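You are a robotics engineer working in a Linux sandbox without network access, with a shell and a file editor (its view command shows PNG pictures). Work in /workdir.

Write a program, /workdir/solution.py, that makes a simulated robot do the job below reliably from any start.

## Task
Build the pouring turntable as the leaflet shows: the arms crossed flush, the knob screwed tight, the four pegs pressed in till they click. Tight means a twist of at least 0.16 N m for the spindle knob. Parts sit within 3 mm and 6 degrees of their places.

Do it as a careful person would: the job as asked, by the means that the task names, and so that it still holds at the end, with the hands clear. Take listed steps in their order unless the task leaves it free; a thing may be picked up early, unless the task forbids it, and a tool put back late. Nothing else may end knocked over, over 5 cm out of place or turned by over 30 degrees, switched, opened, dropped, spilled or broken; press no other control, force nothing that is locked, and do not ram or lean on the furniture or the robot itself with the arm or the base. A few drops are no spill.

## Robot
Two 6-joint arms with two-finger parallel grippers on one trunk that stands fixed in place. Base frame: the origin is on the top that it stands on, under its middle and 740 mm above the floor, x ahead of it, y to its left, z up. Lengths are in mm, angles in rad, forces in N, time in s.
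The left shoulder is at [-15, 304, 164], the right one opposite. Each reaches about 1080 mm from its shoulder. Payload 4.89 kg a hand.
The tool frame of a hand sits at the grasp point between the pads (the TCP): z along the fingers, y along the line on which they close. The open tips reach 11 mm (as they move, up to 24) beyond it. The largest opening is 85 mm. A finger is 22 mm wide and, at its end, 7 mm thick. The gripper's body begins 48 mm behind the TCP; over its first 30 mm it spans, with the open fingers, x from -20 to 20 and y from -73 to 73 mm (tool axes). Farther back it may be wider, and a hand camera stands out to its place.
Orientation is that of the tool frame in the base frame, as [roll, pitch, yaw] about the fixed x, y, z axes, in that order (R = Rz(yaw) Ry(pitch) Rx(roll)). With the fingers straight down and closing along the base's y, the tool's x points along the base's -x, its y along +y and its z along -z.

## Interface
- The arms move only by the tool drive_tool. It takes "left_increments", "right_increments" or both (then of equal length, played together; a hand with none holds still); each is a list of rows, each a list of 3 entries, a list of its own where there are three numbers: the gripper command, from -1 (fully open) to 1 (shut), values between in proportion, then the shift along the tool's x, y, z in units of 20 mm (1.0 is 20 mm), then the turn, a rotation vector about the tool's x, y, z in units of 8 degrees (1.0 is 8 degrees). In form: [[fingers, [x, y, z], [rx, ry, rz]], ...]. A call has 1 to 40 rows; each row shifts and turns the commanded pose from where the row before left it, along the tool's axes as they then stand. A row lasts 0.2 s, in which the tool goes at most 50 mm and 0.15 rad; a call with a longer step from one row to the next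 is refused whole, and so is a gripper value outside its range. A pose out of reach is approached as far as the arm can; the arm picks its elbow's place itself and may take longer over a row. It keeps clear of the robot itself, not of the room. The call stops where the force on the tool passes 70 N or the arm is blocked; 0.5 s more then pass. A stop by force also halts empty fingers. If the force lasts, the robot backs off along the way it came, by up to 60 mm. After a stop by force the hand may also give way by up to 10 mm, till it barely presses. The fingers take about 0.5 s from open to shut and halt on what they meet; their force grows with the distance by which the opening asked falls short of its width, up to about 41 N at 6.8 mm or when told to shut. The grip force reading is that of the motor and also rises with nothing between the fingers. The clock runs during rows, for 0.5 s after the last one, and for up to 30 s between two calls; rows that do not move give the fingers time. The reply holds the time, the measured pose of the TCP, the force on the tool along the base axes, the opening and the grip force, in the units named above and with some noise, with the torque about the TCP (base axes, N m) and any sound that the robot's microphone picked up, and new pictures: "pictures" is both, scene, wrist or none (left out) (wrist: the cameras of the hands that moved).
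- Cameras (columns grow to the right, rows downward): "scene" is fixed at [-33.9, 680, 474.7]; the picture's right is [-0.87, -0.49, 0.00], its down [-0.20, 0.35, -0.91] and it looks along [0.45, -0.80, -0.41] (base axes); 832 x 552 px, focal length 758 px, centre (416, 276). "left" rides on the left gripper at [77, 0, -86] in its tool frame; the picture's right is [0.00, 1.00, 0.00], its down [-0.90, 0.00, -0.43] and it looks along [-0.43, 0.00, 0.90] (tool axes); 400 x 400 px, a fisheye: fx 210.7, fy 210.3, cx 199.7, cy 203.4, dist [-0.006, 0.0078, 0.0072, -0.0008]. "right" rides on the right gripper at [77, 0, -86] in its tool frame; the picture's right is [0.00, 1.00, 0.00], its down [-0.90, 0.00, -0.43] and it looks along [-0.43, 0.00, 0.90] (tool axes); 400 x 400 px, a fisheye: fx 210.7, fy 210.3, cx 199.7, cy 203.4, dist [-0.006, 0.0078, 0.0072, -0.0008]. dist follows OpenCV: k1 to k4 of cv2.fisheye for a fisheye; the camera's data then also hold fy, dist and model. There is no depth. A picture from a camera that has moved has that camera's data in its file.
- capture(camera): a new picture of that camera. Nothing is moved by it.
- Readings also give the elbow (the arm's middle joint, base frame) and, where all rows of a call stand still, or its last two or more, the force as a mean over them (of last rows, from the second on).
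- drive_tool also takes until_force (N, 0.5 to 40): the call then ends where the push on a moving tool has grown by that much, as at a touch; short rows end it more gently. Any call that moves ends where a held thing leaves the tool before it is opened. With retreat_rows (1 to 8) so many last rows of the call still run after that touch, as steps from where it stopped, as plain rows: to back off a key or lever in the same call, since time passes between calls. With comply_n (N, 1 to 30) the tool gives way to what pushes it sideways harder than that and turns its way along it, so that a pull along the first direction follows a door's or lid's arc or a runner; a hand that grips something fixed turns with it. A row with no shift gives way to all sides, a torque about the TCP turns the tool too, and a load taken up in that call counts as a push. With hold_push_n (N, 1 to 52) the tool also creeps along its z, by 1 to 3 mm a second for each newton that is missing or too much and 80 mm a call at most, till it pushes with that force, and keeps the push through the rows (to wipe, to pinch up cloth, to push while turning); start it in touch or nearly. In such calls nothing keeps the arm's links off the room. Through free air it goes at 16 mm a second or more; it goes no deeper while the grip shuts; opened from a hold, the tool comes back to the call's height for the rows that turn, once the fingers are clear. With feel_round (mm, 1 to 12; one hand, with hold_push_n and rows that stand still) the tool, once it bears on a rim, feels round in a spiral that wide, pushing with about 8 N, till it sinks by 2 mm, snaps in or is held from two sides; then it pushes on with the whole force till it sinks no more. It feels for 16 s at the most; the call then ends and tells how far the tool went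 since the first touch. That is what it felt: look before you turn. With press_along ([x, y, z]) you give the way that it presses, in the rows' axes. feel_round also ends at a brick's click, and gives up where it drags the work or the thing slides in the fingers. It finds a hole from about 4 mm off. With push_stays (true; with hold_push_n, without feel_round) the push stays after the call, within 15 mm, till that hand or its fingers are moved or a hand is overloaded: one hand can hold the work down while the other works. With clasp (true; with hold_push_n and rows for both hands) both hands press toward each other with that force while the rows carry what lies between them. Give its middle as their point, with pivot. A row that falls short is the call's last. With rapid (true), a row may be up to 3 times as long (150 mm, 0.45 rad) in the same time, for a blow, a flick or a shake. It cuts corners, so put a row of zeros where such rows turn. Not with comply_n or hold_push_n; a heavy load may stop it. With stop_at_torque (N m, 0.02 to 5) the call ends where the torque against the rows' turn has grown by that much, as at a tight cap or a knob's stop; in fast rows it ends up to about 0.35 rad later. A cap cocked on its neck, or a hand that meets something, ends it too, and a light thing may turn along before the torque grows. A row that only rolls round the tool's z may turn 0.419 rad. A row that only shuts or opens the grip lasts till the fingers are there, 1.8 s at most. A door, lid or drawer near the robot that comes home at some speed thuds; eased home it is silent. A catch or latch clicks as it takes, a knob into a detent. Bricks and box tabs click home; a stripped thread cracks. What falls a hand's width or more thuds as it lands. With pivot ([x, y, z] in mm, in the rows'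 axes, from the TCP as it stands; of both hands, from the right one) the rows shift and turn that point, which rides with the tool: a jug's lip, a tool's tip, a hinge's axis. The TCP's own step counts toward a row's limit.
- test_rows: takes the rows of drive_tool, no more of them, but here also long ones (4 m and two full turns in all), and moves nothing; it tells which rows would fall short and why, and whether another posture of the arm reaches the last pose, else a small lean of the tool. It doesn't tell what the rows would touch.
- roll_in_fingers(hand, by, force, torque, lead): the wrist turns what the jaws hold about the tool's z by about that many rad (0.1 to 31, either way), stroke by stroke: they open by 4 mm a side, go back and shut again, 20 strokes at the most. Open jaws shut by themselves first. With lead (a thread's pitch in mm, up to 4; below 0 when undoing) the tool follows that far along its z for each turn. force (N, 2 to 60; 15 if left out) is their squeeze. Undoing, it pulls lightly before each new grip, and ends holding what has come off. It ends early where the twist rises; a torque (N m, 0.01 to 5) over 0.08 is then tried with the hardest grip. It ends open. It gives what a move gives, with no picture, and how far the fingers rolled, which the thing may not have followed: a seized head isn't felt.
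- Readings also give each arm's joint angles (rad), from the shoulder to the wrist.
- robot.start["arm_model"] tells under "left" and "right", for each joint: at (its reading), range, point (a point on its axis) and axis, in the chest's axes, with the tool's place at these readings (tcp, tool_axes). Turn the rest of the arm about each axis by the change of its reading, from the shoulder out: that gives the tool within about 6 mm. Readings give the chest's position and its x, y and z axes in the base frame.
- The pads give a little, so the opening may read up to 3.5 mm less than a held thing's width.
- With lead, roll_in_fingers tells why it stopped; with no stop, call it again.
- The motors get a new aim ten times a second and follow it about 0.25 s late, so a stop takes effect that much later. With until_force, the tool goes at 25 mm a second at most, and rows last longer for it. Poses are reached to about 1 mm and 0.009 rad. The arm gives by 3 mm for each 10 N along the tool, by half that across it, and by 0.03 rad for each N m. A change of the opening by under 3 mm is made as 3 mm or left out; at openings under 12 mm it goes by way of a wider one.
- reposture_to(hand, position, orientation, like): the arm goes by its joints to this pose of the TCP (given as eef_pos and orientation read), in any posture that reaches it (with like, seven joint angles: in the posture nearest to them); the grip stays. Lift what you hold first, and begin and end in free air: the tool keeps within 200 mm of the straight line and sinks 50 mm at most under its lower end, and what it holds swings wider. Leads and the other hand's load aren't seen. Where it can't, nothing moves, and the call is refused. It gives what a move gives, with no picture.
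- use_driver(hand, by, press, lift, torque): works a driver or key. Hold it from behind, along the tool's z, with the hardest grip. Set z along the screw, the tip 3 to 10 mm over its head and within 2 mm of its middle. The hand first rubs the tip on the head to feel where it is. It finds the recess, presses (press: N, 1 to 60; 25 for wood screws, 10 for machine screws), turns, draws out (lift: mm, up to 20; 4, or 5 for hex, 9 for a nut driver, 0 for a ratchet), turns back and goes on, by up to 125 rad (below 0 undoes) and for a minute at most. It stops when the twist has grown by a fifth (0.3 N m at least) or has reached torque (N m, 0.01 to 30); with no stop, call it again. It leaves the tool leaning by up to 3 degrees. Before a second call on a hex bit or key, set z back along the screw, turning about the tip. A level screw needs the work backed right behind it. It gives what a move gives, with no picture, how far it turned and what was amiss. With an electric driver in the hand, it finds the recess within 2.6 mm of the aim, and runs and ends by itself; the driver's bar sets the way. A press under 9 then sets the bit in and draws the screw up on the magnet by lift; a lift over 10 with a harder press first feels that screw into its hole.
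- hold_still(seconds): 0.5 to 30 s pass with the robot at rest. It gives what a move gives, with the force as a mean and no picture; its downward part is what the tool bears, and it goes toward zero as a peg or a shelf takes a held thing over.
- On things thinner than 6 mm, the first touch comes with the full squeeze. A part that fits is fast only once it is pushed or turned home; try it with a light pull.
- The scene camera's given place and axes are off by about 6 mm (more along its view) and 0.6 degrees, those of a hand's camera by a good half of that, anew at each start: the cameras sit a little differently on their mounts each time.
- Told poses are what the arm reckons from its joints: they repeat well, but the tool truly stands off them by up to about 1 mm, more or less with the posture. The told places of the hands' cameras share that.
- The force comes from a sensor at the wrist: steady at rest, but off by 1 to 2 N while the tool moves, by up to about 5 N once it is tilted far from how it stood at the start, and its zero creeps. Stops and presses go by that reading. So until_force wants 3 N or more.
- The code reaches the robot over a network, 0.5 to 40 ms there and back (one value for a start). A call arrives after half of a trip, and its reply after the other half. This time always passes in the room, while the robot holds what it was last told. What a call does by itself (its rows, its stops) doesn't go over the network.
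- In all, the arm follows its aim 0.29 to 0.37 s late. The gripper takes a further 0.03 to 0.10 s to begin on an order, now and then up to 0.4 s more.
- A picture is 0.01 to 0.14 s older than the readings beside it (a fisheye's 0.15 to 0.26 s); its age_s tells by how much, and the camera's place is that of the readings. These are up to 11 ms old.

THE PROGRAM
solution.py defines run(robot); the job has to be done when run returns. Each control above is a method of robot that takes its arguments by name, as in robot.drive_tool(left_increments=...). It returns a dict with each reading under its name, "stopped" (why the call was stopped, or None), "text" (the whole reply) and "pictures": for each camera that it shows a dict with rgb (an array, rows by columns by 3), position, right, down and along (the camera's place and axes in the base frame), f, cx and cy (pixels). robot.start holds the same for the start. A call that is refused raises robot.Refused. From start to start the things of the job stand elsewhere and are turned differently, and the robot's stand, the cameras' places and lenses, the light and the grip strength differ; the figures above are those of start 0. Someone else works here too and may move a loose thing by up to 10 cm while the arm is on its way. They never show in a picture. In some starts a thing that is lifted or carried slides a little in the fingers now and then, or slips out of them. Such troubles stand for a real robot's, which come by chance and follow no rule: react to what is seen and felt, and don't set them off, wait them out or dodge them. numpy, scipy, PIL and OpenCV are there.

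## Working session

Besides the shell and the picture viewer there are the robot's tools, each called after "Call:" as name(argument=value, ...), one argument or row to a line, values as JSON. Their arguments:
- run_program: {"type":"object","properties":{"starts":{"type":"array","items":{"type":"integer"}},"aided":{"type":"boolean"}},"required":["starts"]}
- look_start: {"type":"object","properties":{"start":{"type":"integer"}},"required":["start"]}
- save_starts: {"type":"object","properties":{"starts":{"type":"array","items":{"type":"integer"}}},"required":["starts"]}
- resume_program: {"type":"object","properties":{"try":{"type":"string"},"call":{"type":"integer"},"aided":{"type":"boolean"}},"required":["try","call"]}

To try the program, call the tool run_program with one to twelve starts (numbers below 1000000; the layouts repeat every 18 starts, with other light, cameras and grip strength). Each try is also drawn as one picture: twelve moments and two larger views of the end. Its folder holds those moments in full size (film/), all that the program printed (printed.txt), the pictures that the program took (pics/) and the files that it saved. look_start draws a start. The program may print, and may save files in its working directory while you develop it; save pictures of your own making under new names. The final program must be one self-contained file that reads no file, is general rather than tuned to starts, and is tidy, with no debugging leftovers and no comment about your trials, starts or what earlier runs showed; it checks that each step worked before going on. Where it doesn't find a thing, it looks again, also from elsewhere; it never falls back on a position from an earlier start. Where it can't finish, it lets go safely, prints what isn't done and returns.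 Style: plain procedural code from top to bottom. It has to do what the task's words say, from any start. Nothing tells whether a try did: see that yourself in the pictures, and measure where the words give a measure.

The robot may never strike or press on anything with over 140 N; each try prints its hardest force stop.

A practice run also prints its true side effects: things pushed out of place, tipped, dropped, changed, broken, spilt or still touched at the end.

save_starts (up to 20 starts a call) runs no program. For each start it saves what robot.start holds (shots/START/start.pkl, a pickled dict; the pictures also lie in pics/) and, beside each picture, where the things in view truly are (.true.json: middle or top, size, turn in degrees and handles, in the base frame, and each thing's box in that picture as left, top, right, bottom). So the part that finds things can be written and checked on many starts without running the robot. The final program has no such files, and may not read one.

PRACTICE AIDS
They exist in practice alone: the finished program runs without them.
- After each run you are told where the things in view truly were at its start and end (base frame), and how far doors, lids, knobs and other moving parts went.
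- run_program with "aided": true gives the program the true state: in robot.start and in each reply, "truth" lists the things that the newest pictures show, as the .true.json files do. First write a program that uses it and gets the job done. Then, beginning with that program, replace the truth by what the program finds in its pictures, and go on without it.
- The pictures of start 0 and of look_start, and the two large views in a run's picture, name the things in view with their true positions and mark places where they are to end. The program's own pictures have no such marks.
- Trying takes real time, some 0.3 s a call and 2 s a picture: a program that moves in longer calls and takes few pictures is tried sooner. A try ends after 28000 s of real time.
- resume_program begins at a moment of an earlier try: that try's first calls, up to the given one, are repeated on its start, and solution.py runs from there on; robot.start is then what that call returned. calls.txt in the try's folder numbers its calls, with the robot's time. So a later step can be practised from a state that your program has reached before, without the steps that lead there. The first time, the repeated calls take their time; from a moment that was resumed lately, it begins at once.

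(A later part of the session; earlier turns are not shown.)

Call:
run_program(
  starts=[45,46,47,48,49,50,51,52,53,54,55,56],
  aided=true,
)

```text
start 45: the program ran to its end; ended at 108 s after 44 calls; force stops 0; side effects: none; picture: runs/020_start45/film.png
truly, at the start (base frame, mm): spindle foot middle [273.0, 5.0, 49.0], turned -160.0 degrees; ball bearing middle [211.0, -197.0, 10.0], turned 90.0 degrees; hub disc middle [216.0, -297.0, 12.0], turned 90.0 degrees; nylon collar middle [286.0, -197.0, 9.0], turned 90.0 degrees; black arm middle [273.0, 270.0, 12.0], turned -178.0 degrees; teal arm middle [276.0, 200.0, 12.0], turned -178.0 degrees; spindle knob middle [296.0, -297.0, 17.0], turned 90.0 degrees; canvas peg middle [361.0, -177.0, 24.0], turned 90.0 degrees; canvas peg middle [361.0, -227.0, 24.0], turned 90.0 degrees; canvas peg middle [361.0, -277.0, 24.0], turned 90.0 degrees; canvas peg middle [361.0, -327.0, 24.0], turned 90.0 degrees; turntable leaflet middle [576.0, 40.0, 133.0], turned -95.0 degrees; turntable parts tray middle [286.0, -252.0, 9.0], turned -90.0 degrees; turntable arms tray middle [275.0, 235.0, 6.0], turned -88.0 degrees
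truly, at the end (base frame, mm): spindle foot middle [273.0, 5.0, 49.0], turned -160.0 degrees; ball bearing middle [272.0, 5.0, 40.0], turned 90.0 degrees; hub disc middle [272.0, 5.0, 54.0], turned 119.0 degrees; nylon collar middle [286.0, -197.0, 9.0], turned 90.0 degrees; black arm middle [273.0, 270.0, 12.0], turned -178.0 degrees; teal arm middle [276.0, 200.0, 12.0], turned -178.0 degrees; spindle knob middle [296.0, -297.0, 17.0], turned 90.0 degrees; turntable arms tray middle [275.0, 235.0, 6.0], turned -88.0 degrees; yellow t-shirt middle [265.0, 605.0, 22.0], its own corners (two of the hem, then the upper outer ends) [[315.0, 629.0, 3.0], [261.0, 599.0, 2.0], [232.0, 667.0, 1.0], [309.0, 490.0, 1.0]], the middle of its top edge [219.0, 570.0, 2.0], 22% lying open; turntable leaflet middle [576.0, 40.0, 133.0], turned -95.0 degrees
^^^^^^^^^^^^^^^^^^^^^^^^^^^
  File "solution.py", line 342, in slid_along
    across, along = edge_strength(view, pixels[:, None], normals)
                    ~~~~~~~~~~~~~^^^^^^^^^^^^^^^^^^^^^^^^^^^^^^^^
  File "solution.py", line 270, in edge_strength
    right, down = (sample(slope, pixels) for slope in view['slopes'])
    ^^^^^^^^^^^
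  File "solution.py", line 270, in <genexpr>
    right, down = (sample(slope, pixels) for slope in view['slopes'])
                   ~~~~~~^^^^^^^^^^^^^^^
  File "solution.py", line 162, in sample
    return cv2.remap(image, flat, None, cv2.INTER_CUBIC).reshape(*pixels.shape[:-1], 3)
           ~~~~~~~~~^^^^^^^^^^^^^^^^^^^^^^^^^^^^^^^^^^^^
cv2.error: OpenCV(4.12.0) /io/opencv/modules/imgproc/src/imgwarp.cpp:1713: error: (-215:Assertion failed) dst.cols < SHRT_MAX && dst.rows < SHRT_MAX && src.cols < SHRT_MAX && src.rows < SHRT_MAX in function 'remap'


left ['black arm', 'teal arm', 'nylon collar', 'knob', 'peg', 'peg', 'peg', 'peg'] clock 108.0 calls 44 pics 25

start 46: the program ran to its end; ended at 123 s after 54 calls; force stops 0; side effects: none; picture: runs/020_start46/film.png
truly, at the start (base frame, mm): spindle foot middle [366.0, 14.0, 49.0], turned -153.0 degrees; ball bearing middle [191.0, -215.0, 10.0], turned 98.0 degrees; hub disc middle [210.0, -314.0, 12.0], turned 98.0 degrees; nylon collar middle [265.0, -205.0, 9.0], turned 98.0 degrees; black arm middle [327.0, 323.0, 12.0], turned -179.0 degrees; teal arm middle [328.0, 253.0, 12.0], turned -179.0 degrees; spindle knob middle [290.0, -302.0, 17.0], turned 98.0 degrees; canvas peg middle [336.0, -174.0, 24.0], turned 98.0 degrees; canvas peg middle [344.0, -223.0, 24.0], turned 98.0 degrees; canvas peg middle [351.0, -273.0, 24.0], turned 98.0 degrees; canvas peg middle [358.0, -322.0, 24.0], turned 98.0 degrees; turntable leaflet middle [599.0, 15.0, 133.0], turned -90.0 degrees; turntable arms tray middle [327.0, 288.0, 6.0], turned -89.0 degrees
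truly, at the end (base frame, mm): spindle foot middle [366.0, 14.0, 49.0], turned -153.0 degrees; ball bearing middle [366.0, 14.0, 40.0], turned 100.0 degrees; hub disc middle [366.0, 13.0, 54.0], turned 113.0 degrees; black arm middle [327.0, 323.0, 12.0], turned -179.0 degrees; teal arm middle [328.0, 253.0, 12.0], turned -179.0 degrees; canvas peg middle [351.0, -273.0, 24.0], turned 98.0 degrees; canvas peg middle [358.0, -322.0, 24.0], turned 98.0 degrees; turntable arms tray middle [327.0, 288.0, 6.0], turned -89.0 degrees; yellow t-shirt middle [265.0, 605.0, 22.0], its own corners (two of the hem, then the upper outer ends) [[315.0, 629.0, 3.0], [261.0, 599.0, 2.0], [232.0, 667.0, 1.0], [309.0, 490.0, 1.0]], the middle of its top edge [219.0, 570.0, 2.0], 22% lying open; turntable leaflet middle [599.0, 15.0, 133.0], turned -90.0 degrees
^^^^^^^^^^^^^^^^^^^^^^^^^^^
  File "solution.py", line 342, in slid_along
    across, along = edge_strength(view, pixels[:, None], normals)
                    ~~~~~~~~~~~~~^^^^^^^^^^^^^^^^^^^^^^^^^^^^^^^^
  File "solution.py", line 270, in edge_strength
    right, down = (sample(slope, pixels) for slope in view['slopes'])
    ^^^^^^^^^^^
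  File "solution.py", line 270, in <genexpr>
    right, down = (sample(slope, pixels) for slope in view['slopes'])
                   ~~~~~~^^^^^^^^^^^^^^^
  File "solution.py", line 162, in sample
    return cv2.remap(image, flat, None, cv2.INTER_CUBIC).reshape(*pixels.shape[:-1], 3)
           ~~~~~~~~~^^^^^^^^^^^^^^^^^^^^^^^^^^^^^^^^^^^^
cv2.error: OpenCV(4.12.0) /io/opencv/modules/imgproc/src/imgwarp.cpp:1713: error: (-215:Assertion failed) dst.cols < SHRT_MAX && dst.rows < SHRT_MAX && src.cols < SHRT_MAX && src.rows < SHRT_MAX in function 'remap'


left ['black arm', 'teal arm', 'nylon collar', 'knob', 'peg', 'peg', 'peg', 'peg'] clock 122.9 calls 54 pics 29

start 47: the program ran to its end; ended at 110 s after 46 calls; force stops 0; side effects: none; picture: runs/020_start47/film.png
truly, at the start (base frame, mm): spindle foot middle [285.0, -21.0, 49.0], turned -1.0 degrees; ball bearing middle [196.0, -235.0, 10.0], turned 95.0 degrees; hub disc middle [209.0, -334.0, 12.0], turned 95.0 degrees; nylon collar middle [270.0, -228.0, 9.0], turned 95.0 degrees; black arm middle [327.0, 320.0, 12.0], turned 172.0 degrees; teal arm middle [317.0, 251.0, 12.0], turned 172.0 degrees; spindle knob middle [289.0, -327.0, 17.0], turned 95.0 degrees; canvas peg middle [343.0, -202.0, 24.0], turned 95.0 degrees; canvas peg middle [348.0, -252.0, 24.0], turned 95.0 degrees; canvas peg middle [352.0, -302.0, 24.0], turned 95.0 degrees; canvas peg middle [356.0, -352.0, 24.0], turned 95.0 degrees; turntable leaflet middle [599.0, 15.0, 133.0], turned -90.0 degrees; turntable parts tray middle [275.0, -283.0, 9.0], turned -85.0 degrees
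truly, at the end (base frame, mm): spindle foot middle [285.0, -21.0, 49.0], turned -1.0 degrees; ball bearing middle [285.0, -21.0, 40.0], turned 95.0 degrees; hub disc middle [285.0, -21.0, 54.0], turned 124.0 degrees; black arm middle [327.0, 320.0, 12.0], turned 172.0 degrees; teal arm middle [317.0, 251.0, 12.0], turned 172.0 degrees; canvas peg middle [343.0, -202.0, 24.0], turned 95.0 degrees; canvas peg middle [348.0, -252.0, 24.0], turned 95.0 degrees; canvas peg middle [352.0, -302.0, 24.0], turned 95.0 degrees; canvas peg middle [356.0, -352.0, 24.0], turned 95.0 degrees; turntable arms tray middle [322.0, 286.0, 6.0], turned -98.0 degrees; yellow t-shirt middle [265.0, 605.0, 22.0], its own corners (two of the hem, then the upper outer ends) [[315.0, 629.0, 3.0], [261.0, 599.0, 2.0], [232.0, 667.0, 1.0], [309.0, 490.0, 1.0]], the middle of its top edge [219.0, 570.0, 2.0], 22% lying open; turntable leaflet middle [599.0, 15.0, 133.0], turned -90.0 degrees
^^^^^^^^^^^^^^^^^^^^^^^^^^^
  File "solution.py", line 342, in slid_along
    across, along = edge_strength(view, pixels[:, None], normals)
                    ~~~~~~~~~~~~~^^^^^^^^^^^^^^^^^^^^^^^^^^^^^^^^
  File "solution.py", line 270, in edge_strength
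    right, down = (sample(slope, pixels) for slope in view['slopes'])
    ^^^^^^^^^^^
  File "solution.py", line 270, in <genexpr>
    right, down = (sample(slope, pixels) for slope in view['slopes'])
                   ~~~~~~^^^^^^^^^^^^^^^
  File "solution.py", line 162, in sample
    return cv2.remap(image, flat, None, cv2.INTER_CUBIC).reshape(*pixels.shape[:-1], 3)
           ~~~~~~~~~^^^^^^^^^^^^^^^^^^^^^^^^^^^^^^^^^^^^
cv2.error: OpenCV(4.12.0) /io/opencv/modules/imgproc/src/imgwarp.cpp:1713: error: (-215:Assertion failed) dst.cols < SHRT_MAX && dst.rows < SHRT_MAX && src.cols < SHRT_MAX && src.rows < SHRT_MAX in function 'remap'


left ['black arm', 'teal arm', 'nylon collar', 'knob', 'peg', 'peg', 'peg', 'peg'] clock 110.3 calls 46 pics 26

start 48: the program ran to its end; ended at 261 s after 109 calls; force stops 0; side effects: none; picture: runs/020_start48/film.png
truly, at the start (base frame, mm): spindle foot middle [295.0, -68.0, 49.0], turned -18.0 degrees; ball bearing middle [196.0, -251.0, 10.0], turned 90.0 degrees; hub disc middle [202.0, -351.0, 12.0], turned 90.0 degrees; nylon collar middle [271.0, -250.0, 9.0], turned 90.0 degrees; black arm middle [313.0, 288.0, 12.0], turned 170.0 degrees; teal arm middle [302.0, 219.0, 12.0], turned 170.0 degrees; spindle knob middle [282.0, -350.0, 17.0], turned 90.0 degrees; canvas peg middle [346.0, -230.0, 24.0], turned 90.0 degrees; canvas peg middle [347.0, -280.0, 24.0], turned 90.0 degrees; canvas peg middle [347.0, -330.0, 24.0], turned 90.0 degrees; canvas peg middle [347.0, -380.0, 24.0], turned 90.0 degrees; turntable leaflet middle [585.0, -95.0, 133.0], turned -94.0 degrees; turntable arms tray middle [307.0, 253.0, 6.0], turned -100.0 degrees; turntable parts tray middle [272.0, -305.0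, 9.0], turned -90.0 degrees
truly, at the end (base frame, mm): spindle foot middle [376.0, -12.0, 49.0], turned -19.0 degrees; ball bearing middle [166.0, -253.0, 10.0], turned 98.0 degrees; hub disc middle [202.0, -351.0, 12.0], turned 90.0 degrees; nylon collar middle [271.0, -250.0, 9.0], turned 90.0 degrees; black arm middle [313.0, 288.0, 12.0], turned 170.0 degrees; teal arm middle [302.0, 219.0, 12.0], turned 170.0 degrees; spindle knob middle [282.0, -350.0, 17.0], turned 90.0 degrees; canvas peg middle [346.0, -230.0, 24.0], turned 90.0 degrees; canvas peg middle [347.0, -280.0, 24.0], turned 90.0 degrees; canvas peg middle [347.0, -330.0, 24.0], turned 90.0 degrees; canvas peg middle [347.0, -380.0, 24.0], turned 90.0 degrees; turntable leaflet middle [585.0, -95.0, 133.0], turned -94.0 degrees; turntable arms tray middle [307.0, 253.0, 6.0], turned -100.0 degrees; turntable parts tray middle [272.0, -305.0, 9.0], turned -90.0 degrees
Not finished: the ball bearing doesn't go into its place. Still to fit: ball bearing, hub disc, black arm, teal arm, nylon collar, knob, peg, peg, peg, peg.
left ['ball bearing', 'hub disc', 'black arm', 'teal arm', 'nylon collar', 'knob', 'peg', 'peg', 'peg', 'peg'] clock 260.6 calls 109 pics 54

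start 49: the program ran to its end; ended at 121 s after 51 calls; force stops 0; side effects: none; picture: runs/020_start49/film.png
truly, at the start (base frame, mm): spindle foot middle [316.0, -13.0, 49.0], turned -147.0 degrees; ball bearing middle [218.0, -252.0, 10.0], turned 103.0 degrees; hub disc middle [246.0, -348.0, 12.0], turned 103.0 degrees; nylon collar middle [291.0, -235.0, 9.0], turned 103.0 degrees; black arm middle [324.0, 306.0, 12.0], turned 170.0 degrees; teal arm middle [311.0, 237.0, 12.0], turned 170.0 degrees; spindle knob middle [324.0, -330.0, 17.0], turned 103.0 degrees; canvas peg middle [359.0, -198.0, 24.0], turned 103.0 degrees; canvas peg middle [370.0, -247.0, 24.0], turned 103.0 degrees; canvas peg middle [382.0, -295.0, 24.0], turned 103.0 degrees; canvas peg middle [394.0, -344.0, 24.0], turned 103.0 degrees; turntable leaflet middle [598.0, 8.0, 133.0], turned -89.0 degrees; turntable parts tray middle [303.0, -288.0, 9.0], turned -77.0 degrees; turntable arms tray middle [317.0, 271.0, 6.0], turned -100.0 degrees
truly, at the end (base frame, mm): spindle foot middle [316.0, -13.0, 49.0], turned -147.0 degrees; ball bearing middle [316.0, -12.0, 40.0], turned 114.0 degrees; hub disc middle [316.0, -13.0, 54.0], turned 85.0 degrees; black arm middle [324.0, 306.0, 12.0], turned 170.0 degrees; teal arm middle [311.0, 237.0, 12.0], turned 170.0 degrees; spindle knob middle [324.0, -330.0, 17.0], turned 103.0 degrees; canvas peg middle [382.0, -295.0, 24.0], turned 103.0 degrees; canvas peg middle [394.0, -344.0, 24.0], turned 103.0 degrees; turntable arms tray middle [317.0, 271.0, 6.0], turned -100.0 degrees; yellow t-shirt middle [265.0, 605.0, 22.0], its own corners (two of the hem, then the upper outer ends) [[315.0, 629.0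, 3.0], [261.0, 599.0, 2.0], [232.0, 667.0, 1.0], [309.0, 490.0, 1.0]], the middle of its top edge [219.0, 570.0, 2.0], 22% lying open; turntable leaflet middle [598.0, 8.0, 133.0], turned -89.0 degrees
^^^^^^^^^^^^^^^^^^^^^^^^^^^
  File "solution.py", line 342, in slid_along
    across, along = edge_strength(view, pixels[:, None], normals)
                    ~~~~~~~~~~~~~^^^^^^^^^^^^^^^^^^^^^^^^^^^^^^^^
  File "solution.py", line 270, in edge_strength
    right, down = (sample(slope, pixels) for slope in view['slopes'])
    ^^^^^^^^^^^
  File "solution.py", line 270, in <genexpr>
    right, down = (sample(slope, pixels) for slope in view['slopes'])
                   ~~~~~~^^^^^^^^^^^^^^^
  File "solution.py", line 162, in sample
    return cv2.remap(image, flat, None, cv2.INTER_CUBIC).reshape(*pixels.shape[:-1], 3)
           ~~~~~~~~~^^^^^^^^^^^^^^^^^^^^^^^^^^^^^^^^^^^^
cv2.error: OpenCV(4.12.0) /io/opencv/modules/imgproc/src/imgwarp.cpp:1713: error: (-215:Assertion failed) dst.cols < SHRT_MAX && dst.rows < SHRT_MAX && src.cols < SHRT_MAX && src.rows < SHRT_MAX in function 'remap'


left ['black arm', 'teal arm', 'nylon collar', 'knob', 'peg', 'peg', 'peg', 'peg'] clock 121.3 calls 51 pics 28

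start 50: the program ran to its end; ended at 35 s after 11 calls; force stops 0; side effects: none; picture: runs/020_start50/film.png
truly, at the start (base frame, mm): spindle foot middle [324.0, 39.0, 49.0], turned 108.0 degrees; ball bearing middle [203.0, -194.0, 10.0], turned 97.0 degrees; hub disc middle [220.0, -292.0, 12.0], turned 97.0 degrees; nylon collar middle [277.0, -185.0, 9.0], turned 97.0 degrees; black arm middle [317.0, 332.0, 12.0], turned -180.0 degrees; teal arm middle [317.0, 262.0, 12.0], turned -180.0 degrees; spindle knob middle [299.0, -283.0, 17.0], turned 97.0 degrees; canvas peg middle [349.0, -156.0, 24.0], turned 97.0 degrees; canvas peg middle [355.0, -206.0, 24.0], turned 97.0 degrees; canvas peg middle [361.0, -255.0, 24.0], turned 97.0 degrees; canvas peg middle [367.0, -305.0, 24.0], turned 97.0 degrees; turntable leaflet middle [571.0, -62.0, 133.0], turned -87.0 degrees; turntable parts tray middle [284.0, -239.0, 9.0], turned -83.0 degrees
truly, at the end (base frame, mm): spindle foot middle [324.0, 39.0, 49.0], turned 108.0 degrees; hub disc middle [220.0, -292.0, 12.0], turned 97.0 degrees; black arm middle [317.0, 332.0, 12.0], turned -180.0 degrees; teal arm middle [317.0, 262.0, 12.0], turned -180.0 degrees; canvas peg middle [361.0, -255.0, 24.0], turned 97.0 degrees; canvas peg middle [367.0, -305.0, 24.0], turned 97.0 degrees; turntable leaflet middle [374.0, -103.0, 96.0], turned -88.0 degrees; turntable parts tray middle [284.0, -239.0, 9.0], turned -83.0 degrees; turntable arms tray middle [317.0, 297.0, 6.0], turned -90.0 degrees
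Not finished: the foot can't be found. Still to fit: ball bearing, hub disc, black arm, teal arm, nylon collar, knob, peg, peg, peg, peg.
left ['ball bearing', 'hub disc', 'black arm', 'teal arm', 'nylon collar', 'knob', 'peg', 'peg', 'peg', 'peg'] clock 34.6 calls 11 pics 8

start 51: the program ran to its end; ended at 111 s after 46 calls; force stops 0; side effects: none; picture: runs/020_start51/film.png
truly, at the start (base frame, mm): spindle foot middle [282.0, -3.0, 49.0], turned 119.0 degrees; ball bearing middle [209.0, -220.0, 10.0], turned 94.0 degrees; hub disc middle [221.0, -319.0, 12.0], turned 94.0 degrees; nylon collar middle [283.0, -214.0, 9.0], turned 94.0 degrees; black arm middle [322.0, 317.0, 12.0], turned -177.0 degrees; teal arm middle [325.0, 247.0, 12.0], turned -177.0 degrees; spindle knob middle [301.0, -313.0, 17.0], turned 94.0 degrees; canvas peg middle [356.0, -188.0, 24.0], turned 94.0 degrees; canvas peg middle [360.0, -238.0, 24.0], turned 94.0 degrees; canvas peg middle [364.0, -288.0, 24.0], turned 94.0 degrees; canvas peg middle [368.0, -338.0, 24.0], turned 94.0 degrees; turntable leaflet middle [599.0, 15.0, 133.0], turned -90.0 degrees; turntable parts tray middle [288.0, -269.0, 9.0], turned -86.0 degrees; turntable arms tray middle [324.0, 282.0, 6.0], turned -87.0 degrees
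truly, at the end (base frame, mm): spindle foot middle [282.0, -3.0, 49.0], turned 119.0 degrees; ball bearing middle [282.0, -3.0, 40.0], turned 95.0 degrees; hub disc middle [282.0, -3.0, 54.0], turned 124.0 degrees; nylon collar middle [283.0, -214.0, 9.0], turned 94.0 degrees; black arm middle [322.0, 317.0, 12.0], turned -177.0 degrees; teal arm middle [325.0, 247.0, 12.0], turned -177.0 degrees; spindle knob middle [301.0, -313.0, 17.0], turned 94.0 degrees; canvas peg middle [356.0, -188.0, 24.0], turned 94.0 degrees; canvas peg middle [360.0, -238.0, 24.0], turned 94.0 degrees; canvas peg middle [364.0, -288.0, 24.0], turned 94.0 degrees; canvas peg middle [368.0, -338.0, 24.0], turned 94.0 degrees; turntable arms tray middle [324.0, 282.0, 6.0], turned -87.0 degrees; yellow t-shirt middle [265.0, 605.0, 22.0], its own corners (two of the hem, then the upper outer ends) [[315.0, 629.0, 3.0], [261.0, 599.0, 2.0], [232.0, 667.0, 1.0], [309.0, 490.0, 1.0]], the middle of its top edge [219.0, 570.0, 2.0], 22% lying open; turntable leaflet middle [599.0, 15.0, 133.0], turned -90.0 degrees
^^^^^^^^^^^^^^^^^^^^^^^^^^^
  File "solution.py", line 342, in slid_along
    across, along = edge_strength(view, pixels[:, None], normals)
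                    ~~~~~~~~~~~~~^^^^^^^^^^^^^^^^^^^^^^^^^^^^^^^^
  File "solution.py", line 270, in edge_strength
    right, down = (sample(slope, pixels) for slope in view['slopes'])
    ^^^^^^^^^^^
  File "solution.py", line 270, in <genexpr>
    right, down = (sample(slope, pixels) for slope in view['slopes'])
                   ~~~~~~^^^^^^^^^^^^^^^
  File "solution.py", line 162, in sample
    return cv2.remap(image, flat, None, cv2.INTER_CUBIC).reshape(*pixels.shape[:-1], 3)
           ~~~~~~~~~^^^^^^^^^^^^^^^^^^^^^^^^^^^^^^^^^^^^
cv2.error: OpenCV(4.12.0) /io/opencv/modules/imgproc/src/imgwarp.cpp:1713: error: (-215:Assertion failed) dst.cols < SHRT_MAX && dst.rows < SHRT_MAX && src.cols < SHRT_MAX && src.rows < SHRT_MAX in function 'remap'


left ['black arm', 'teal arm', 'nylon collar', 'knob', 'peg', 'peg', 'peg', 'peg'] clock 110.7 calls 46 pics 26

start 52: the program ran to its end; ended at 108 s after 44 calls; force stops 0; side effects: none; picture: runs/020_start52/film.png
truly, at the start (base frame, mm): spindle foot middle [340.0, 30.0, 49.0], turned -37.0 degrees; ball bearing middle [234.0, -230.0, 10.0], turned 97.0 degrees; hub disc middle [251.0, -329.0, 12.0], turned 97.0 degrees; nylon collar middle [309.0, -221.0, 9.0], turned 97.0 degrees; black arm middle [325.0, 343.0, 12.0], turned -178.0 degrees; teal arm middle [328.0, 273.0, 12.0], turned -178.0 degrees; spindle knob middle [330.0, -319.0, 17.0], turned 97.0 degrees; canvas peg middle [381.0, -192.0, 24.0], turned 97.0 degrees; canvas peg middle [387.0, -242.0, 24.0], turned 97.0 degrees; canvas peg middle [393.0, -292.0, 24.0], turned 97.0 degrees; canvas peg middle [399.0, -341.0, 24.0], turned 97.0 degrees; turntable leaflet middle [593.0, 22.0, 133.0], turned -90.0 degrees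; turntable parts tray middle [315.0, -276.0, 9.0], turned -83.0 degrees; turntable arms tray middle [327.0, 308.0, 6.0], turned -88.0 degrees
truly, at the end (base frame, mm): spindle foot middle [340.0, 30.0, 49.0], turned -37.0 degrees; hub disc middle [340.0, 30.0, 54.0], turned 127.0 degrees; black arm middle [325.0, 343.0, 12.0], turned -178.0 degrees; teal arm middle [328.0, 273.0, 12.0], turned -178.0 degrees; spindle knob middle [330.0, -319.0, 17.0], turned 97.0 degrees; canvas peg middle [381.0, -192.0, 24.0], turned 97.0 degrees; canvas peg middle [387.0, -242.0, 24.0], turned 97.0 degrees; canvas peg middle [393.0, -292.0, 24.0], turned 97.0 degrees; canvas peg middle [399.0, -341.0, 24.0], turned 97.0 degrees; turntable arms tray middle [327.0, 308.0, 6.0], turned -88.0 degrees; yellow t-shirt middle [265.0, 605.0, 22.0], its own corners (two of the hem, then the upper outer ends) [[315.0, 629.0, 3.0], [261.0, 599.0, 2.0], [232.0, 667.0, 1.0], [309.0, 490.0, 1.0]], the middle of its top edge [219.0, 570.0, 2.0], 22% lying open; turntable leaflet middle [593.0, 22.0, 133.0], turned -90.0 degrees
^^^^^^^^^^^^^^^^^^^^^^^^^^^
  File "solution.py", line 342, in slid_along
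    across, along = edge_strength(view, pixels[:, None], normals)
                    ~~~~~~~~~~~~~^^^^^^^^^^^^^^^^^^^^^^^^^^^^^^^^
  File "solution.py", line 270, in edge_strength
    right, down = (sample(slope, pixels) for slope in view['slopes'])
    ^^^^^^^^^^^
  File "solution.py", line 270, in <genexpr>
    right, down = (sample(slope, pixels) for slope in view['slopes'])
                   ~~~~~~^^^^^^^^^^^^^^^
  File "solution.py", line 162, in sample
    return cv2.remap(image, flat, None, cv2.INTER_CUBIC).reshape(*pixels.shape[:-1], 3)
           ~~~~~~~~~^^^^^^^^^^^^^^^^^^^^^^^^^^^^^^^^^^^^
cv2.error: OpenCV(4.12.0) /io/opencv/modules/imgproc/src/imgwarp.cpp:1713: error: (-215:Assertion failed) dst.cols < SHRT_MAX && dst.rows < SHRT_MAX && src.cols < SHRT_MAX && src.rows < SHRT_MAX in function 'remap'


left ['black arm', 'teal arm', 'nylon collar', 'knob', 'peg', 'peg', 'peg', 'peg'] clock 107.7 calls 44 pics 25

start 53: the program ran to its end; ended at 147 s after 59 calls; force stops 0; side effects: none; picture: runs/020_start53/film.png
truly, at the start (base frame, mm): spindle foot middle [239.0, -35.0, 49.0], turned -28.0 degrees; ball bearing middle [199.0, -245.0, 10.0], turned 97.0 degrees; hub disc middle [215.0, -344.0, 12.0], turned 97.0 degrees; nylon collar middle [273.0, -236.0, 9.0], turned 97.0 degrees; black arm middle [333.0, 304.0, 12.0], turned 176.0 degrees; teal arm middle [327.0, 234.0, 12.0], turned 176.0 degrees; spindle knob middle [295.0, -334.0, 17.0], turned 97.0 degrees; canvas peg middle [346.0, -208.0, 24.0], turned 97.0 degrees; canvas peg middle [351.0, -257.0, 24.0], turned 97.0 degrees; canvas peg middle [357.0, -307.0, 24.0], turned 97.0 degrees; canvas peg middle [363.0, -357.0, 24.0], turned 97.0 degrees;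 turntable leaflet middle [584.0, -85.0, 133.0], turned -92.0 degrees; turntable parts tray middle [280.0, -291.0, 9.0], turned -83.0 degrees; turntable arms tray middle [330.0, 269.0, 6.0], turned -94.0 degrees
truly, at the end (base frame, mm): spindle foot middle [278.0, 12.0, 49.0], turned -27.0 degrees; ball bearing middle [278.0, 12.0, 40.0], turned 101.0 degrees; hub disc middle [278.0, 12.0, 54.0], turned 126.0 degrees; nylon collar middle [273.0, -236.0, 9.0], turned 97.0 degrees; black arm middle [333.0, 304.0, 12.0], turned 176.0 degrees; teal arm middle [327.0, 234.0, 12.0], turned 176.0 degrees; turntable arms tray middle [330.0, 269.0, 6.0], turned -94.0 degrees; yellow t-shirt middle [265.0, 555.0, 22.0], its own corners (two of the hem, then the upper outer ends) [[315.0, 579.0, 3.0], [261.0, 549.0, 2.0], [232.0, 617.0, 1.0], [309.0, 440.0, 1.0]], the middle of its top edge [219.0, 520.0, 2.0], 22% lying open; turntable leaflet middle [584.0, -85.0, 133.0], turned -92.0 degrees
^^^^^^^^^^^^^^^^^^^^^^^^^^^
  File "solution.py", line 342, in slid_along
    across, along = edge_strength(view, pixels[:, None], normals)
                    ~~~~~~~~~~~~~^^^^^^^^^^^^^^^^^^^^^^^^^^^^^^^^
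  File "solution.py", line 270, in edge_strength
    right, down = (sample(slope, pixels) for slope in view['slopes'])
    ^^^^^^^^^^^
  File "solution.py", line 270, in <genexpr>
    right, down = (sample(slope, pixels) for slope in view['slopes'])
                   ~~~~~~^^^^^^^^^^^^^^^
  File "solution.py", line 162, in sample
    return cv2.remap(image, flat, None, cv2.INTER_CUBIC).reshape(*pixels.shape[:-1], 3)
           ~~~~~~~~~^^^^^^^^^^^^^^^^^^^^^^^^^^^^^^^^^^^^
cv2.error: OpenCV(4.12.0) /io/opencv/modules/imgproc/src/imgwarp.cpp:1713: error: (-215:Assertion failed) dst.cols < SHRT_MAX && dst.rows < SHRT_MAX && src.cols < SHRT_MAX && src.rows < SHRT_MAX in function 'remap'


left ['black arm', 'teal arm', 'nylon collar', 'knob', 'peg', 'peg', 'peg', 'peg'] clock 147.4 calls 59 pics 37

start 54: the program ran to its end; ended at 108 s after 44 calls; force stops 0; side effects: none; picture: runs/020_start54/film.png
truly, at the start (base frame, mm): spindle foot middle [331.0, -23.0, 49.0], turned -2.0 degrees; ball bearing middle [194.0, -270.0, 10.0], turned 89.0 degrees; hub disc middle [198.0, -370.0, 12.0], turned 89.0 degrees; nylon collar middle [269.0, -272.0, 9.0], turned 89.0 degrees; black arm middle [323.0, 261.0, 12.0], turned 175.0 degrees; teal arm middle [316.0, 192.0, 12.0], turned 175.0 degrees; spindle knob middle [278.0, -372.0, 17.0], turned 89.0 degrees; canvas peg middle [345.0, -253.0, 24.0], turned 89.0 degrees; canvas peg middle [344.0, -303.0, 24.0], turned 89.0 degrees; canvas peg middle [343.0, -353.0, 24.0], turned 89.0 degrees; canvas peg middle [342.0, -403.0, 24.0], turned 89.0 degrees; turntable leaflet middle [596.0, -11.0, 133.0], turned -92.0 degrees; turntable arms tray middle [319.0, 227.0, 6.0], turned -95.0 degrees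; turntable parts tray middle [268.0, -327.0, 9.0], turned -91.0 degrees
truly, at the end (base frame, mm): spindle foot middle [331.0, -23.0, 49.0], turned -2.0 degrees; ball bearing middle [331.0, -23.0, 40.0], turned 89.0 degrees; hub disc middle [331.0, -23.0, 54.0], turned 118.0 degrees; nylon collar middle [269.0, -272.0, 9.0], turned 89.0 degrees; black arm middle [323.0, 261.0, 12.0], turned 175.0 degrees; teal arm middle [316.0, 192.0, 12.0], turned 175.0 degrees; spindle knob middle [278.0, -372.0, 17.0], turned 89.0 degrees; canvas peg middle [345.0, -253.0, 24.0], turned 89.0 degrees; canvas peg middle [344.0, -303.0, 24.0], turned 89.0 degrees; canvas peg middle [343.0, -353.0, 24.0], turned 89.0 degrees; canvas peg middle [342.0, -403.0, 24.0], turned 89.0 degrees; turntable arms tray middle [319.0, 227.0, 6.0], turned -95.0 degrees; yellow t-shirt middle [265.0, 555.0, 22.0], its own corners (two of the hem, then the upper outer ends) [[315.0, 579.0, 3.0], [261.0, 549.0, 2.0], [232.0, 617.0, 1.0], [309.0, 440.0, 1.0]], the middle of its top edge [219.0, 520.0, 2.0], 22% lying open; turntable leaflet middle [596.0, -11.0, 133.0], turned -92.0 degrees
^^^^^^^^^^^^^^^^^^^^^^^^^^^
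  File "solution.py", line 342, in slid_along
    across, along = edge_strength(view, pixels[:, None], normals)
                    ~~~~~~~~~~~~~^^^^^^^^^^^^^^^^^^^^^^^^^^^^^^^^
  File "solution.py", line 270, in edge_strength
    right, down = (sample(slope, pixels) for slope in view['slopes'])
    ^^^^^^^^^^^
  File "solution.py", line 270, in <genexpr>
    right, down = (sample(slope, pixels) for slope in view['slopes'])
                   ~~~~~~^^^^^^^^^^^^^^^
  File "solution.py", line 162, in sample
    return cv2.remap(image, flat, None, cv2.INTER_CUBIC).reshape(*pixels.shape[:-1], 3)
           ~~~~~~~~~^^^^^^^^^^^^^^^^^^^^^^^^^^^^^^^^^^^^
cv2.error: OpenCV(4.12.0) /io/opencv/modules/imgproc/src/imgwarp.cpp:1713: error: (-215:Assertion failed) dst.cols < SHRT_MAX && dst.rows < SHRT_MAX && src.cols < SHRT_MAX && src.rows < SHRT_MAX in function 'remap'


left ['black arm', 'teal arm', 'nylon collar', 'knob', 'peg', 'peg', 'peg', 'peg'] clock 107.9 calls 44 pics 25

start 55: the program ran to its end; ended at 138 s after 58 calls; force stops 0; side effects: none; picture: runs/020_start55/film.png
truly, at the start (base frame, mm): spindle foot middle [305.0, 100.0, 49.0], turned 12.0 degrees; ball bearing middle [239.0, -173.0, 10.0], turned 92.0 degrees; hub disc middle [247.0, -273.0, 12.0], turned 92.0 degrees; nylon collar middle [314.0, -171.0, 9.0], turned 92.0 degrees; black arm middle [310.0, 365.0, 12.0], turned 171.0 degrees; teal arm middle [300.0, 296.0, 12.0], turned 171.0 degrees; spindle knob middle [327.0, -270.0, 17.0], turned 92.0 degrees; canvas peg middle [389.0, -148.0, 24.0], turned 92.0 degrees; canvas peg middle [390.0, -198.0, 24.0], turned 92.0 degrees; canvas peg middle [392.0, -248.0, 24.0], turned 92.0 degrees; canvas peg middle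 [393.0, -298.0, 24.0], turned 92.0 degrees; turntable leaflet middle [594.0, 77.0, 133.0], turned -89.0 degrees; turntable parts tray middle [316.0, -226.0, 9.0], turned -88.0 degrees
truly, at the end (base frame, mm): spindle foot middle [305.0, 100.0, 49.0], turned 12.0 degrees; ball bearing middle [305.0, 100.0, 40.0], turned 96.0 degrees; hub disc middle [305.0, 100.0, 54.0], turned 122.0 degrees; black arm middle [310.0, 365.0, 12.0], turned 171.0 degrees; teal arm middle [300.0, 296.0, 12.0], turned 171.0 degrees; canvas peg middle [392.0, -248.0, 24.0], turned 92.0 degrees; canvas peg middle [393.0, -298.0, 24.0], turned 92.0 degrees; turntable arms tray middle [305.0, 331.0, 6.0], turned -99.0 degrees; yellow t-shirt middle [265.0, 655.0, 22.0], its own corners (two of the hem, then the upper outer ends) [[316.0, 678.0, 3.0], [261.0, 649.0, 2.0], [233.0, 717.0, 1.0], [309.0, 540.0, 1.0]], the middle of its top edge [220.0, 620.0, 2.0], 22% lying open; turntable leaflet middle [594.0, 77.0, 133.0], turned -89.0 degrees
^^^^^^^^^^^^^^^^^^^^^^^^^^^
  File "solution.py", line 342, in slid_along
    across, along = edge_strength(view, pixels[:, None], normals)
                    ~~~~~~~~~~~~~^^^^^^^^^^^^^^^^^^^^^^^^^^^^^^^^
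  File "solution.py", line 270, in edge_strength
    right, down = (sample(slope, pixels) for slope in view['slopes'])
    ^^^^^^^^^^^
  File "solution.py", line 270, in <genexpr>
    right, down = (sample(slope, pixels) for slope in view['slopes'])
                   ~~~~~~^^^^^^^^^^^^^^^
  File "solution.py", line 162, in sample
    return cv2.remap(image, flat, None, cv2.INTER_CUBIC).reshape(*pixels.shape[:-1], 3)
           ~~~~~~~~~^^^^^^^^^^^^^^^^^^^^^^^^^^^^^^^^^^^^
cv2.error: OpenCV(4.12.0) /io/opencv/modules/imgproc/src/imgwarp.cpp:1713: error: (-215:Assertion failed) dst.cols < SHRT_MAX && dst.rows < SHRT_MAX && src.cols < SHRT_MAX && src.rows < SHRT_MAX in function 'remap'


left ['black arm', 'teal arm', 'nylon collar', 'knob', 'peg', 'peg', 'peg', 'peg'] clock 137.8 calls 58 pics 32

start 56: the program ran to its end; ended at 114 s after 48 calls; force stops 0; side effects: none; picture: runs/020_start56/film.png
truly, at the start (base frame, mm): spindle foot middle [303.0, 29.0, 49.0], turned -121.0 degrees; ball bearing middle [203.0, -259.0, 10.0], turned 106.0 degrees; hub disc middle [235.0, -353.0, 12.0], turned 106.0 degrees; nylon collar middle [276.0, -238.0, 9.0], turned 106.0 degrees; black arm middle [328.0, 343.0, 12.0], turned -176.0 degrees; teal arm middle [333.0, 274.0, 12.0], turned -176.0 degrees; spindle knob middle [312.0, -332.0, 17.0], turned 106.0 degrees; canvas peg middle [342.0, -199.0, 24.0], turned 106.0 degrees; canvas peg middle [356.0, -247.0, 24.0], turned 106.0 degrees; canvas peg middle [369.0, -295.0, 24.0], turned 106.0 degrees; canvas peg middle [383.0, -343.0, 24.0], turned 106.0 degrees; turntable leaflet middle [571.0, -21.0, 133.0], turned -88.0 degrees; turntable parts tray middle [290.0, -291.0, 9.0], turned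 -74.0 degrees; turntable arms tray middle [331.0, 309.0, 6.0], turned -86.0 degrees
truly, at the end (base frame, mm): spindle foot middle [303.0, 28.0, 49.0], turned -121.0 degrees; black arm middle [329.0, 313.0, 12.0], turned -175.0 degrees; teal arm middle [333.0, 274.0, 12.0], turned -176.0 degrees; spindle knob middle [312.0, -332.0, 17.0], turned 106.0 degrees; canvas peg middle [342.0, -199.0, 24.0], turned 106.0 degrees; canvas peg middle [356.0, -247.0, 24.0], turned 106.0 degrees; canvas peg middle [369.0, -295.0, 24.0], turned 106.0 degrees; canvas peg middle [383.0, -343.0, 24.0], turned 106.0 degrees; turntable arms tray middle [331.0, 309.0, 6.0], turned -86.0 degrees; yellow t-shirt middle [265.0, 605.0, 22.0], its own corners (two of the hem, then the upper outer ends) [[315.0, 629.0, 3.0], [261.0, 599.0, 2.0], [232.0, 667.0, 1.0], [309.0, 490.0, 1.0]], the middle of its top edge [219.0, 570.0, 2.0], 22% lying open; turntable leaflet middle [571.0, -21.0, 133.0], turned -88.0 degrees
^^^^^^^^^^^^^^^^^^^^^^^^^^^
  File "solution.py", line 342, in slid_along
    across, along = edge_strength(view, pixels[:, None], normals)
                    ~~~~~~~~~~~~~^^^^^^^^^^^^^^^^^^^^^^^^^^^^^^^^
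  File "solution.py", line 270, in edge_strength
    right, down = (sample(slope, pixels) for slope in view['slopes'])
    ^^^^^^^^^^^
  File "solution.py", line 270, in <genexpr>
    right, down = (sample(slope, pixels) for slope in view['slopes'])
                   ~~~~~~^^^^^^^^^^^^^^^
  File "solution.py", line 162, in sample
    return cv2.remap(image, flat, None, cv2.INTER_CUBIC).reshape(*pixels.shape[:-1], 3)
           ~~~~~~~~~^^^^^^^^^^^^^^^^^^^^^^^^^^^^^^^^^^^^
cv2.error: OpenCV(4.12.0) /io/opencv/modules/imgproc/src/imgwarp.cpp:1713: error: (-215:Assertion failed) dst.cols < SHRT_MAX && dst.rows < SHRT_MAX && src.cols < SHRT_MAX && src.rows < SHRT_MAX in function 'remap'


left ['black arm', 'teal arm', 'nylon collar', 'knob', 'peg', 'peg', 'peg', 'peg'] clock 113.8 calls 48 pics 27
```

```bash
cd /workdir && cat dev/wrap.py; cat dev/f.sh; echo; cat runs/020_start50/log.txt | cut -c1-220 | head -80
```

```text
# ======== practice wrapper
import sys, pickle, time as _time, traceback, functools
np.set_printoptions(suppress=True, precision=2, linewidth=250)
_LOG=open('log.txt','w'); _CALLS=[]; _DEPTH=[0]
def log(*a): print('  '*_DEPTH[0]+' '.join(str(x) for x in a),file=_LOG,flush=True)
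def _fmt(x):
    if isinstance(x,np.ndarray) and x.shape==(4,4):
        return f"<{x[0,3]:.1f},{x[1,3]:.1f},{x[2,3]:.1f} h{np.degrees(heading(x)):.1f} t{np.degrees(tilt(x)):.1f}>"
    if isinstance(x,dict): return 'view' if 'lens' in x else 'dict'
    if isinstance(x,(list,tuple)): return '['+', '.join(_fmt(v) for v in x)+']'
    if isinstance(x,(float,np.floating)): return f'{x:.2f}'
    return str(x)
def _trace(name,enter=False):
    f=globals()[name]
    def g(*a,**k):
        if enter: log('>>',name,_fmt(a))
        _DEPTH[0]+=1
        try: r=f(*a,**k)
        finally: _DEPTH[0]-=1
        log('<<' if enter else '==',name,'' if enter else _fmt(a),'->',_fmt(r)); return r
    globals()[name]=g
class _Proxy:
    def __init__(s,r): s.r=r; s.start=r.start; s.Refused=r.Refused; s.n=0; s.pics=0
    def __getattr__(s,name):
        f=getattr(s.r,name)
        def g(**k):
            r=f(**k); s.n+=1
            if name=='test_rows':
                log(f'#{s.n} test_rows',r['text'][:160].replace('\n',' ')); return r
            extra=[l[:100].replace('(left hand): the force on the tool changed by as much as was asked; the commanded p','') for l in r['text'].split('\n') if l and not l.startswith(('left_','right_','chest','clock','left joints','right joints','picture','truth'))]
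            opts={a:(len(b) if 'incr' in a else b) for a,b in k.items()}
            if 'left_eef_pos' in r:
                T=tool_place(r)
                log(f"#{s.n} {name[:5]} {list(opts.values())} t{r['clock']:.0f} {r['left_eef_pos']} y{np.degrees(hand_yaw(T)):.1f} F{r['left_force']} gap{r['left_finger_gap']}",*extra)
            rec={a:b for a,b in r.items() if a not in('pictures',)}; rec.update(call=s.n,kind=name,opts=opts,mount=state.get('mount'),white=state.get('white'),todo=list(state.get('to do',[])))
            for cam,p in (r.get('pictures') or {}).items():
                s.pics+=1; rec['pic']={a:b for a,b in p.items() if a!='rgb'}; rec['png']=cv2.imencode('.png',np.asarray(p['rgb']))[1]
                if r.get('truth') and state.get('to do') and 'left_eef_pos' in r:
                    for t in r['truth']:
                        n={'spindle foot':FOOT,'spindle knob':KNOB,'canvas peg':PEG}.get(t['name'],t['name'])
                        if n==state['to do'][0] and np.linalg.norm(np.subtract(t['centre'],T[:3,3]))<(130 if n!=PEG else 70):
                            log('     truth',n,t['centre'],'yaw',t['yaw'],'tilt',t['tilt'],'in tool',apply(inverse(T),t['centre']).round(1))
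            _CALLS.append(rec); return r
        return g
for _n in ('fit_part','pick_up','reach_round','put_back','thread_on','screw_on_knob','set_peg','enter_hole','press_home','calibrate_camera','hover_over_spindle'): _trace(_n,True)
for _n in globals().get('_TRACED',('see_held','see_foot','see_arm','choose_yaw','spot_parts','shows_seated','choose_twist','find_part')): _trace(_n)
_bf=best_fit
def best_fit(name,guesses,view,slack,search):
    r=_bf(name,guesses,view,slack,search)
    if sys._getframe(2).f_code.co_name!='spot_parts': log('   fit',sys._getframe(1).f_code.co_name,name,_fmt(r),'col %.2f'%coloured(view,name,r[0]))
    return r
_fu=fit_upright
def fit_upright(name,guess,view,*a):
    r=_fu(name,guess,view,*a)
    if a and name in ARMS: log('   fit upright',name,_fmt(r),'col %.2f'%coloured(view,name,r[0]))
    return r
_run=run
def run(robot):
    p=_Proxy(robot)
    try: _run(p)
    except Exception: log(traceback.format_exc()); print(traceback.format_exc()[-900:])
    log('mount',state['mount'][:3,3]); print('left',state['to do'],'clock',state['reading']['clock'],'calls',p.n,'pics',p.pics)
    pickle.dump(_CALLS,open('calls.pkl','wb'))
f () 
{ 
    cut -c1-200 runs/$1/log.txt | awk -v a="#$2 " -v b="#$3 " 'index($0,a){p=1} index($0,b){p=0} p' | grep -v -E "find_part|test_rows|see_held|see_foot|-> \[\]";
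    echo ...........
}

#1 drive [10] t3 [330.2, 0.1, 240.2] y0.1 F[0.7, 0.2, 0.1] gap85.1
#2 drive [35] t10 [330.3, 0.1, 240.3] y0.0 F[0.6, 0.0, 0.0] gap85.1
>> calibrate_camera []
  #3 drive [3, 'wrist'] t12 [330.4, 0.3, 240.3] y0.1 F[0.5, 0.4, 0.4] gap85.1
  #4 drive [9, 'wrist'] t14 [319.3, 269.4, 199.0] y0.0 F[0.0, -0.2, -0.1] gap85.1
  #5 drive [17, 'wrist'] t18 [289.3, -300.0, 201.0] y-90.1 F[0.6, 0.0, -0.3] gap85.1
  #6 drive [7, 'wrist'] t20 [290.1, -119.9, 199.8] y-90.1 F[0.1, -0.6, -0.3] gap85.1
  #7 drive [6, 'wrist'] t22 [400.3, -199.5, 200.4] y-90.1 F[-0.4, 0.5, -0.3] gap85.1
  #8 drive [10, 'wrist'] t25 [228.6, 58.3, 220.7] y-89.6 F[-0.2, -0.1, -0.1] gap85.1
  #9 drive [6, 'wrist'] t27 [331.1, 170.3, 200.2] y-90.2 F[-0.5, -0.3, 0.0] gap85.1
  #10 drive [17, 'wrist'] t31 [329.7, -417.4, 199.0] y-90.2 F[0.0, 0.2, 0.2] gap85.1 left hand out of reach, approached as far as the arm can: row 15 (row 15: joint 3 at its end (1 is a
#11 drive [13] t35 [328.1, 0.0, 239.6] y0.1 F[0.4, 0.1, -0.1] gap85.1
mount [ 77.4   -0.42 -86.4 ]
```

View /workdir/runs/020_start50/film.png

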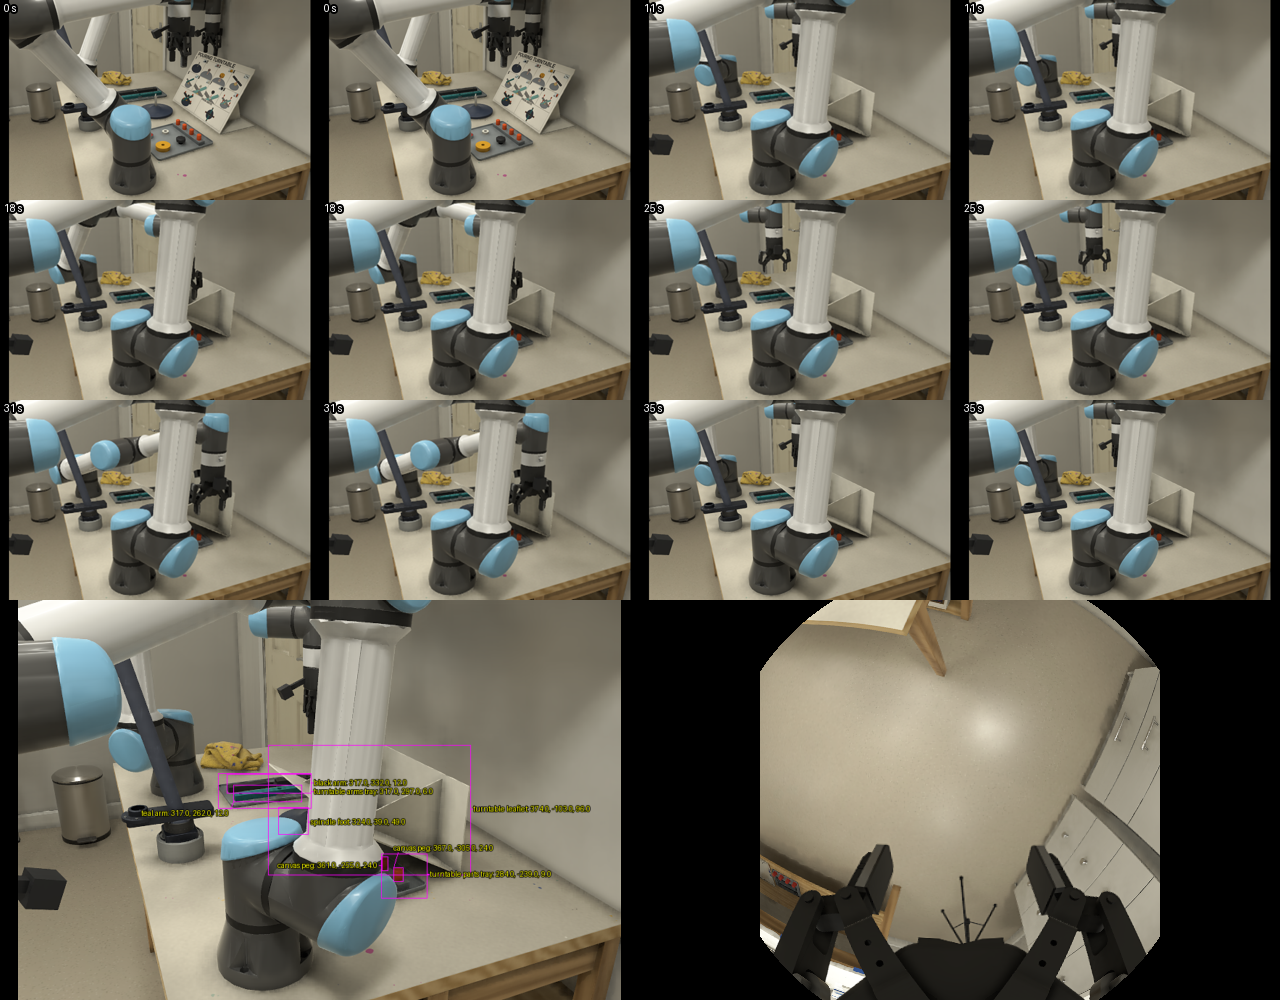

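Call:
save_starts(
  starts=[50,32,14,48,45,46,47,49,51,52,53,54,55,56],
)

```text
shots/50: start.pkl, pics/000_scene.true.json, pics/000_right.true.json, pics/000_left.true.json
shots/32: start.pkl, pics/000_scene.true.json, pics/000_right.true.json, pics/000_left.true.json
shots/14: start.pkl, pics/000_scene.true.json, pics/000_right.true.json, pics/000_left.true.json
shots/48: start.pkl, pics/000_scene.true.json, pics/000_right.true.json, pics/000_left.true.json
shots/45: start.pkl, pics/000_scene.true.json, pics/000_right.true.json, pics/000_left.true.json
shots/46: start.pkl, pics/000_scene.true.json, pics/000_right.true.json, pics/000_left.true.json
shots/47: start.pkl, pics/000_scene.true.json, pics/000_right.true.json, pics/000_left.true.json
shots/49: start.pkl, pics/000_scene.true.json, pics/000_right.true.json, pics/000_left.true.json
shots/51: start.pkl, pics/000_scene.true.json, pics/000_right.true.json, pics/000_left.true.json
shots/52: start.pkl, pics/000_scene.true.json, pics/000_right.true.json, pics/000_left.true.json
shots/53: start.pkl, pics/000_scene.true.json, pics/000_right.true.json, pics/000_left.true.json
shots/54: start.pkl, pics/000_scene.true.json, pics/000_right.true.json, pics/000_left.true.json
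shots/55: start.pkl, pics/000_scene.true.json, pics/000_right.true.json, pics/000_left.true.json
shots/56: start.pkl, pics/000_scene.true.json, pics/000_right.true.json, pics/000_left.true.json
```

```bash
cd /workdir && ls runs/020_start50 runs/020_start50/film; ls shots
```

```text
runs/020_start50:
calls.pkl
calls.txt
film
film.png
log.txt
pics
printed.txt
solution.py

runs/020_start50/film:
00_0s.png
01_0s.png
02_11s.png
03_11s.png
04_18s.png
05_18s.png
06_25s.png
07_25s.png
08_31s.png
09_31s.png
10_35s.png
11_35s.png
0
1
10
11
12
13
14
15
16
17
2
3
32
4
45
46
47
48
49
5
50
51
52
53
54
55
56
6
7
8
9
```

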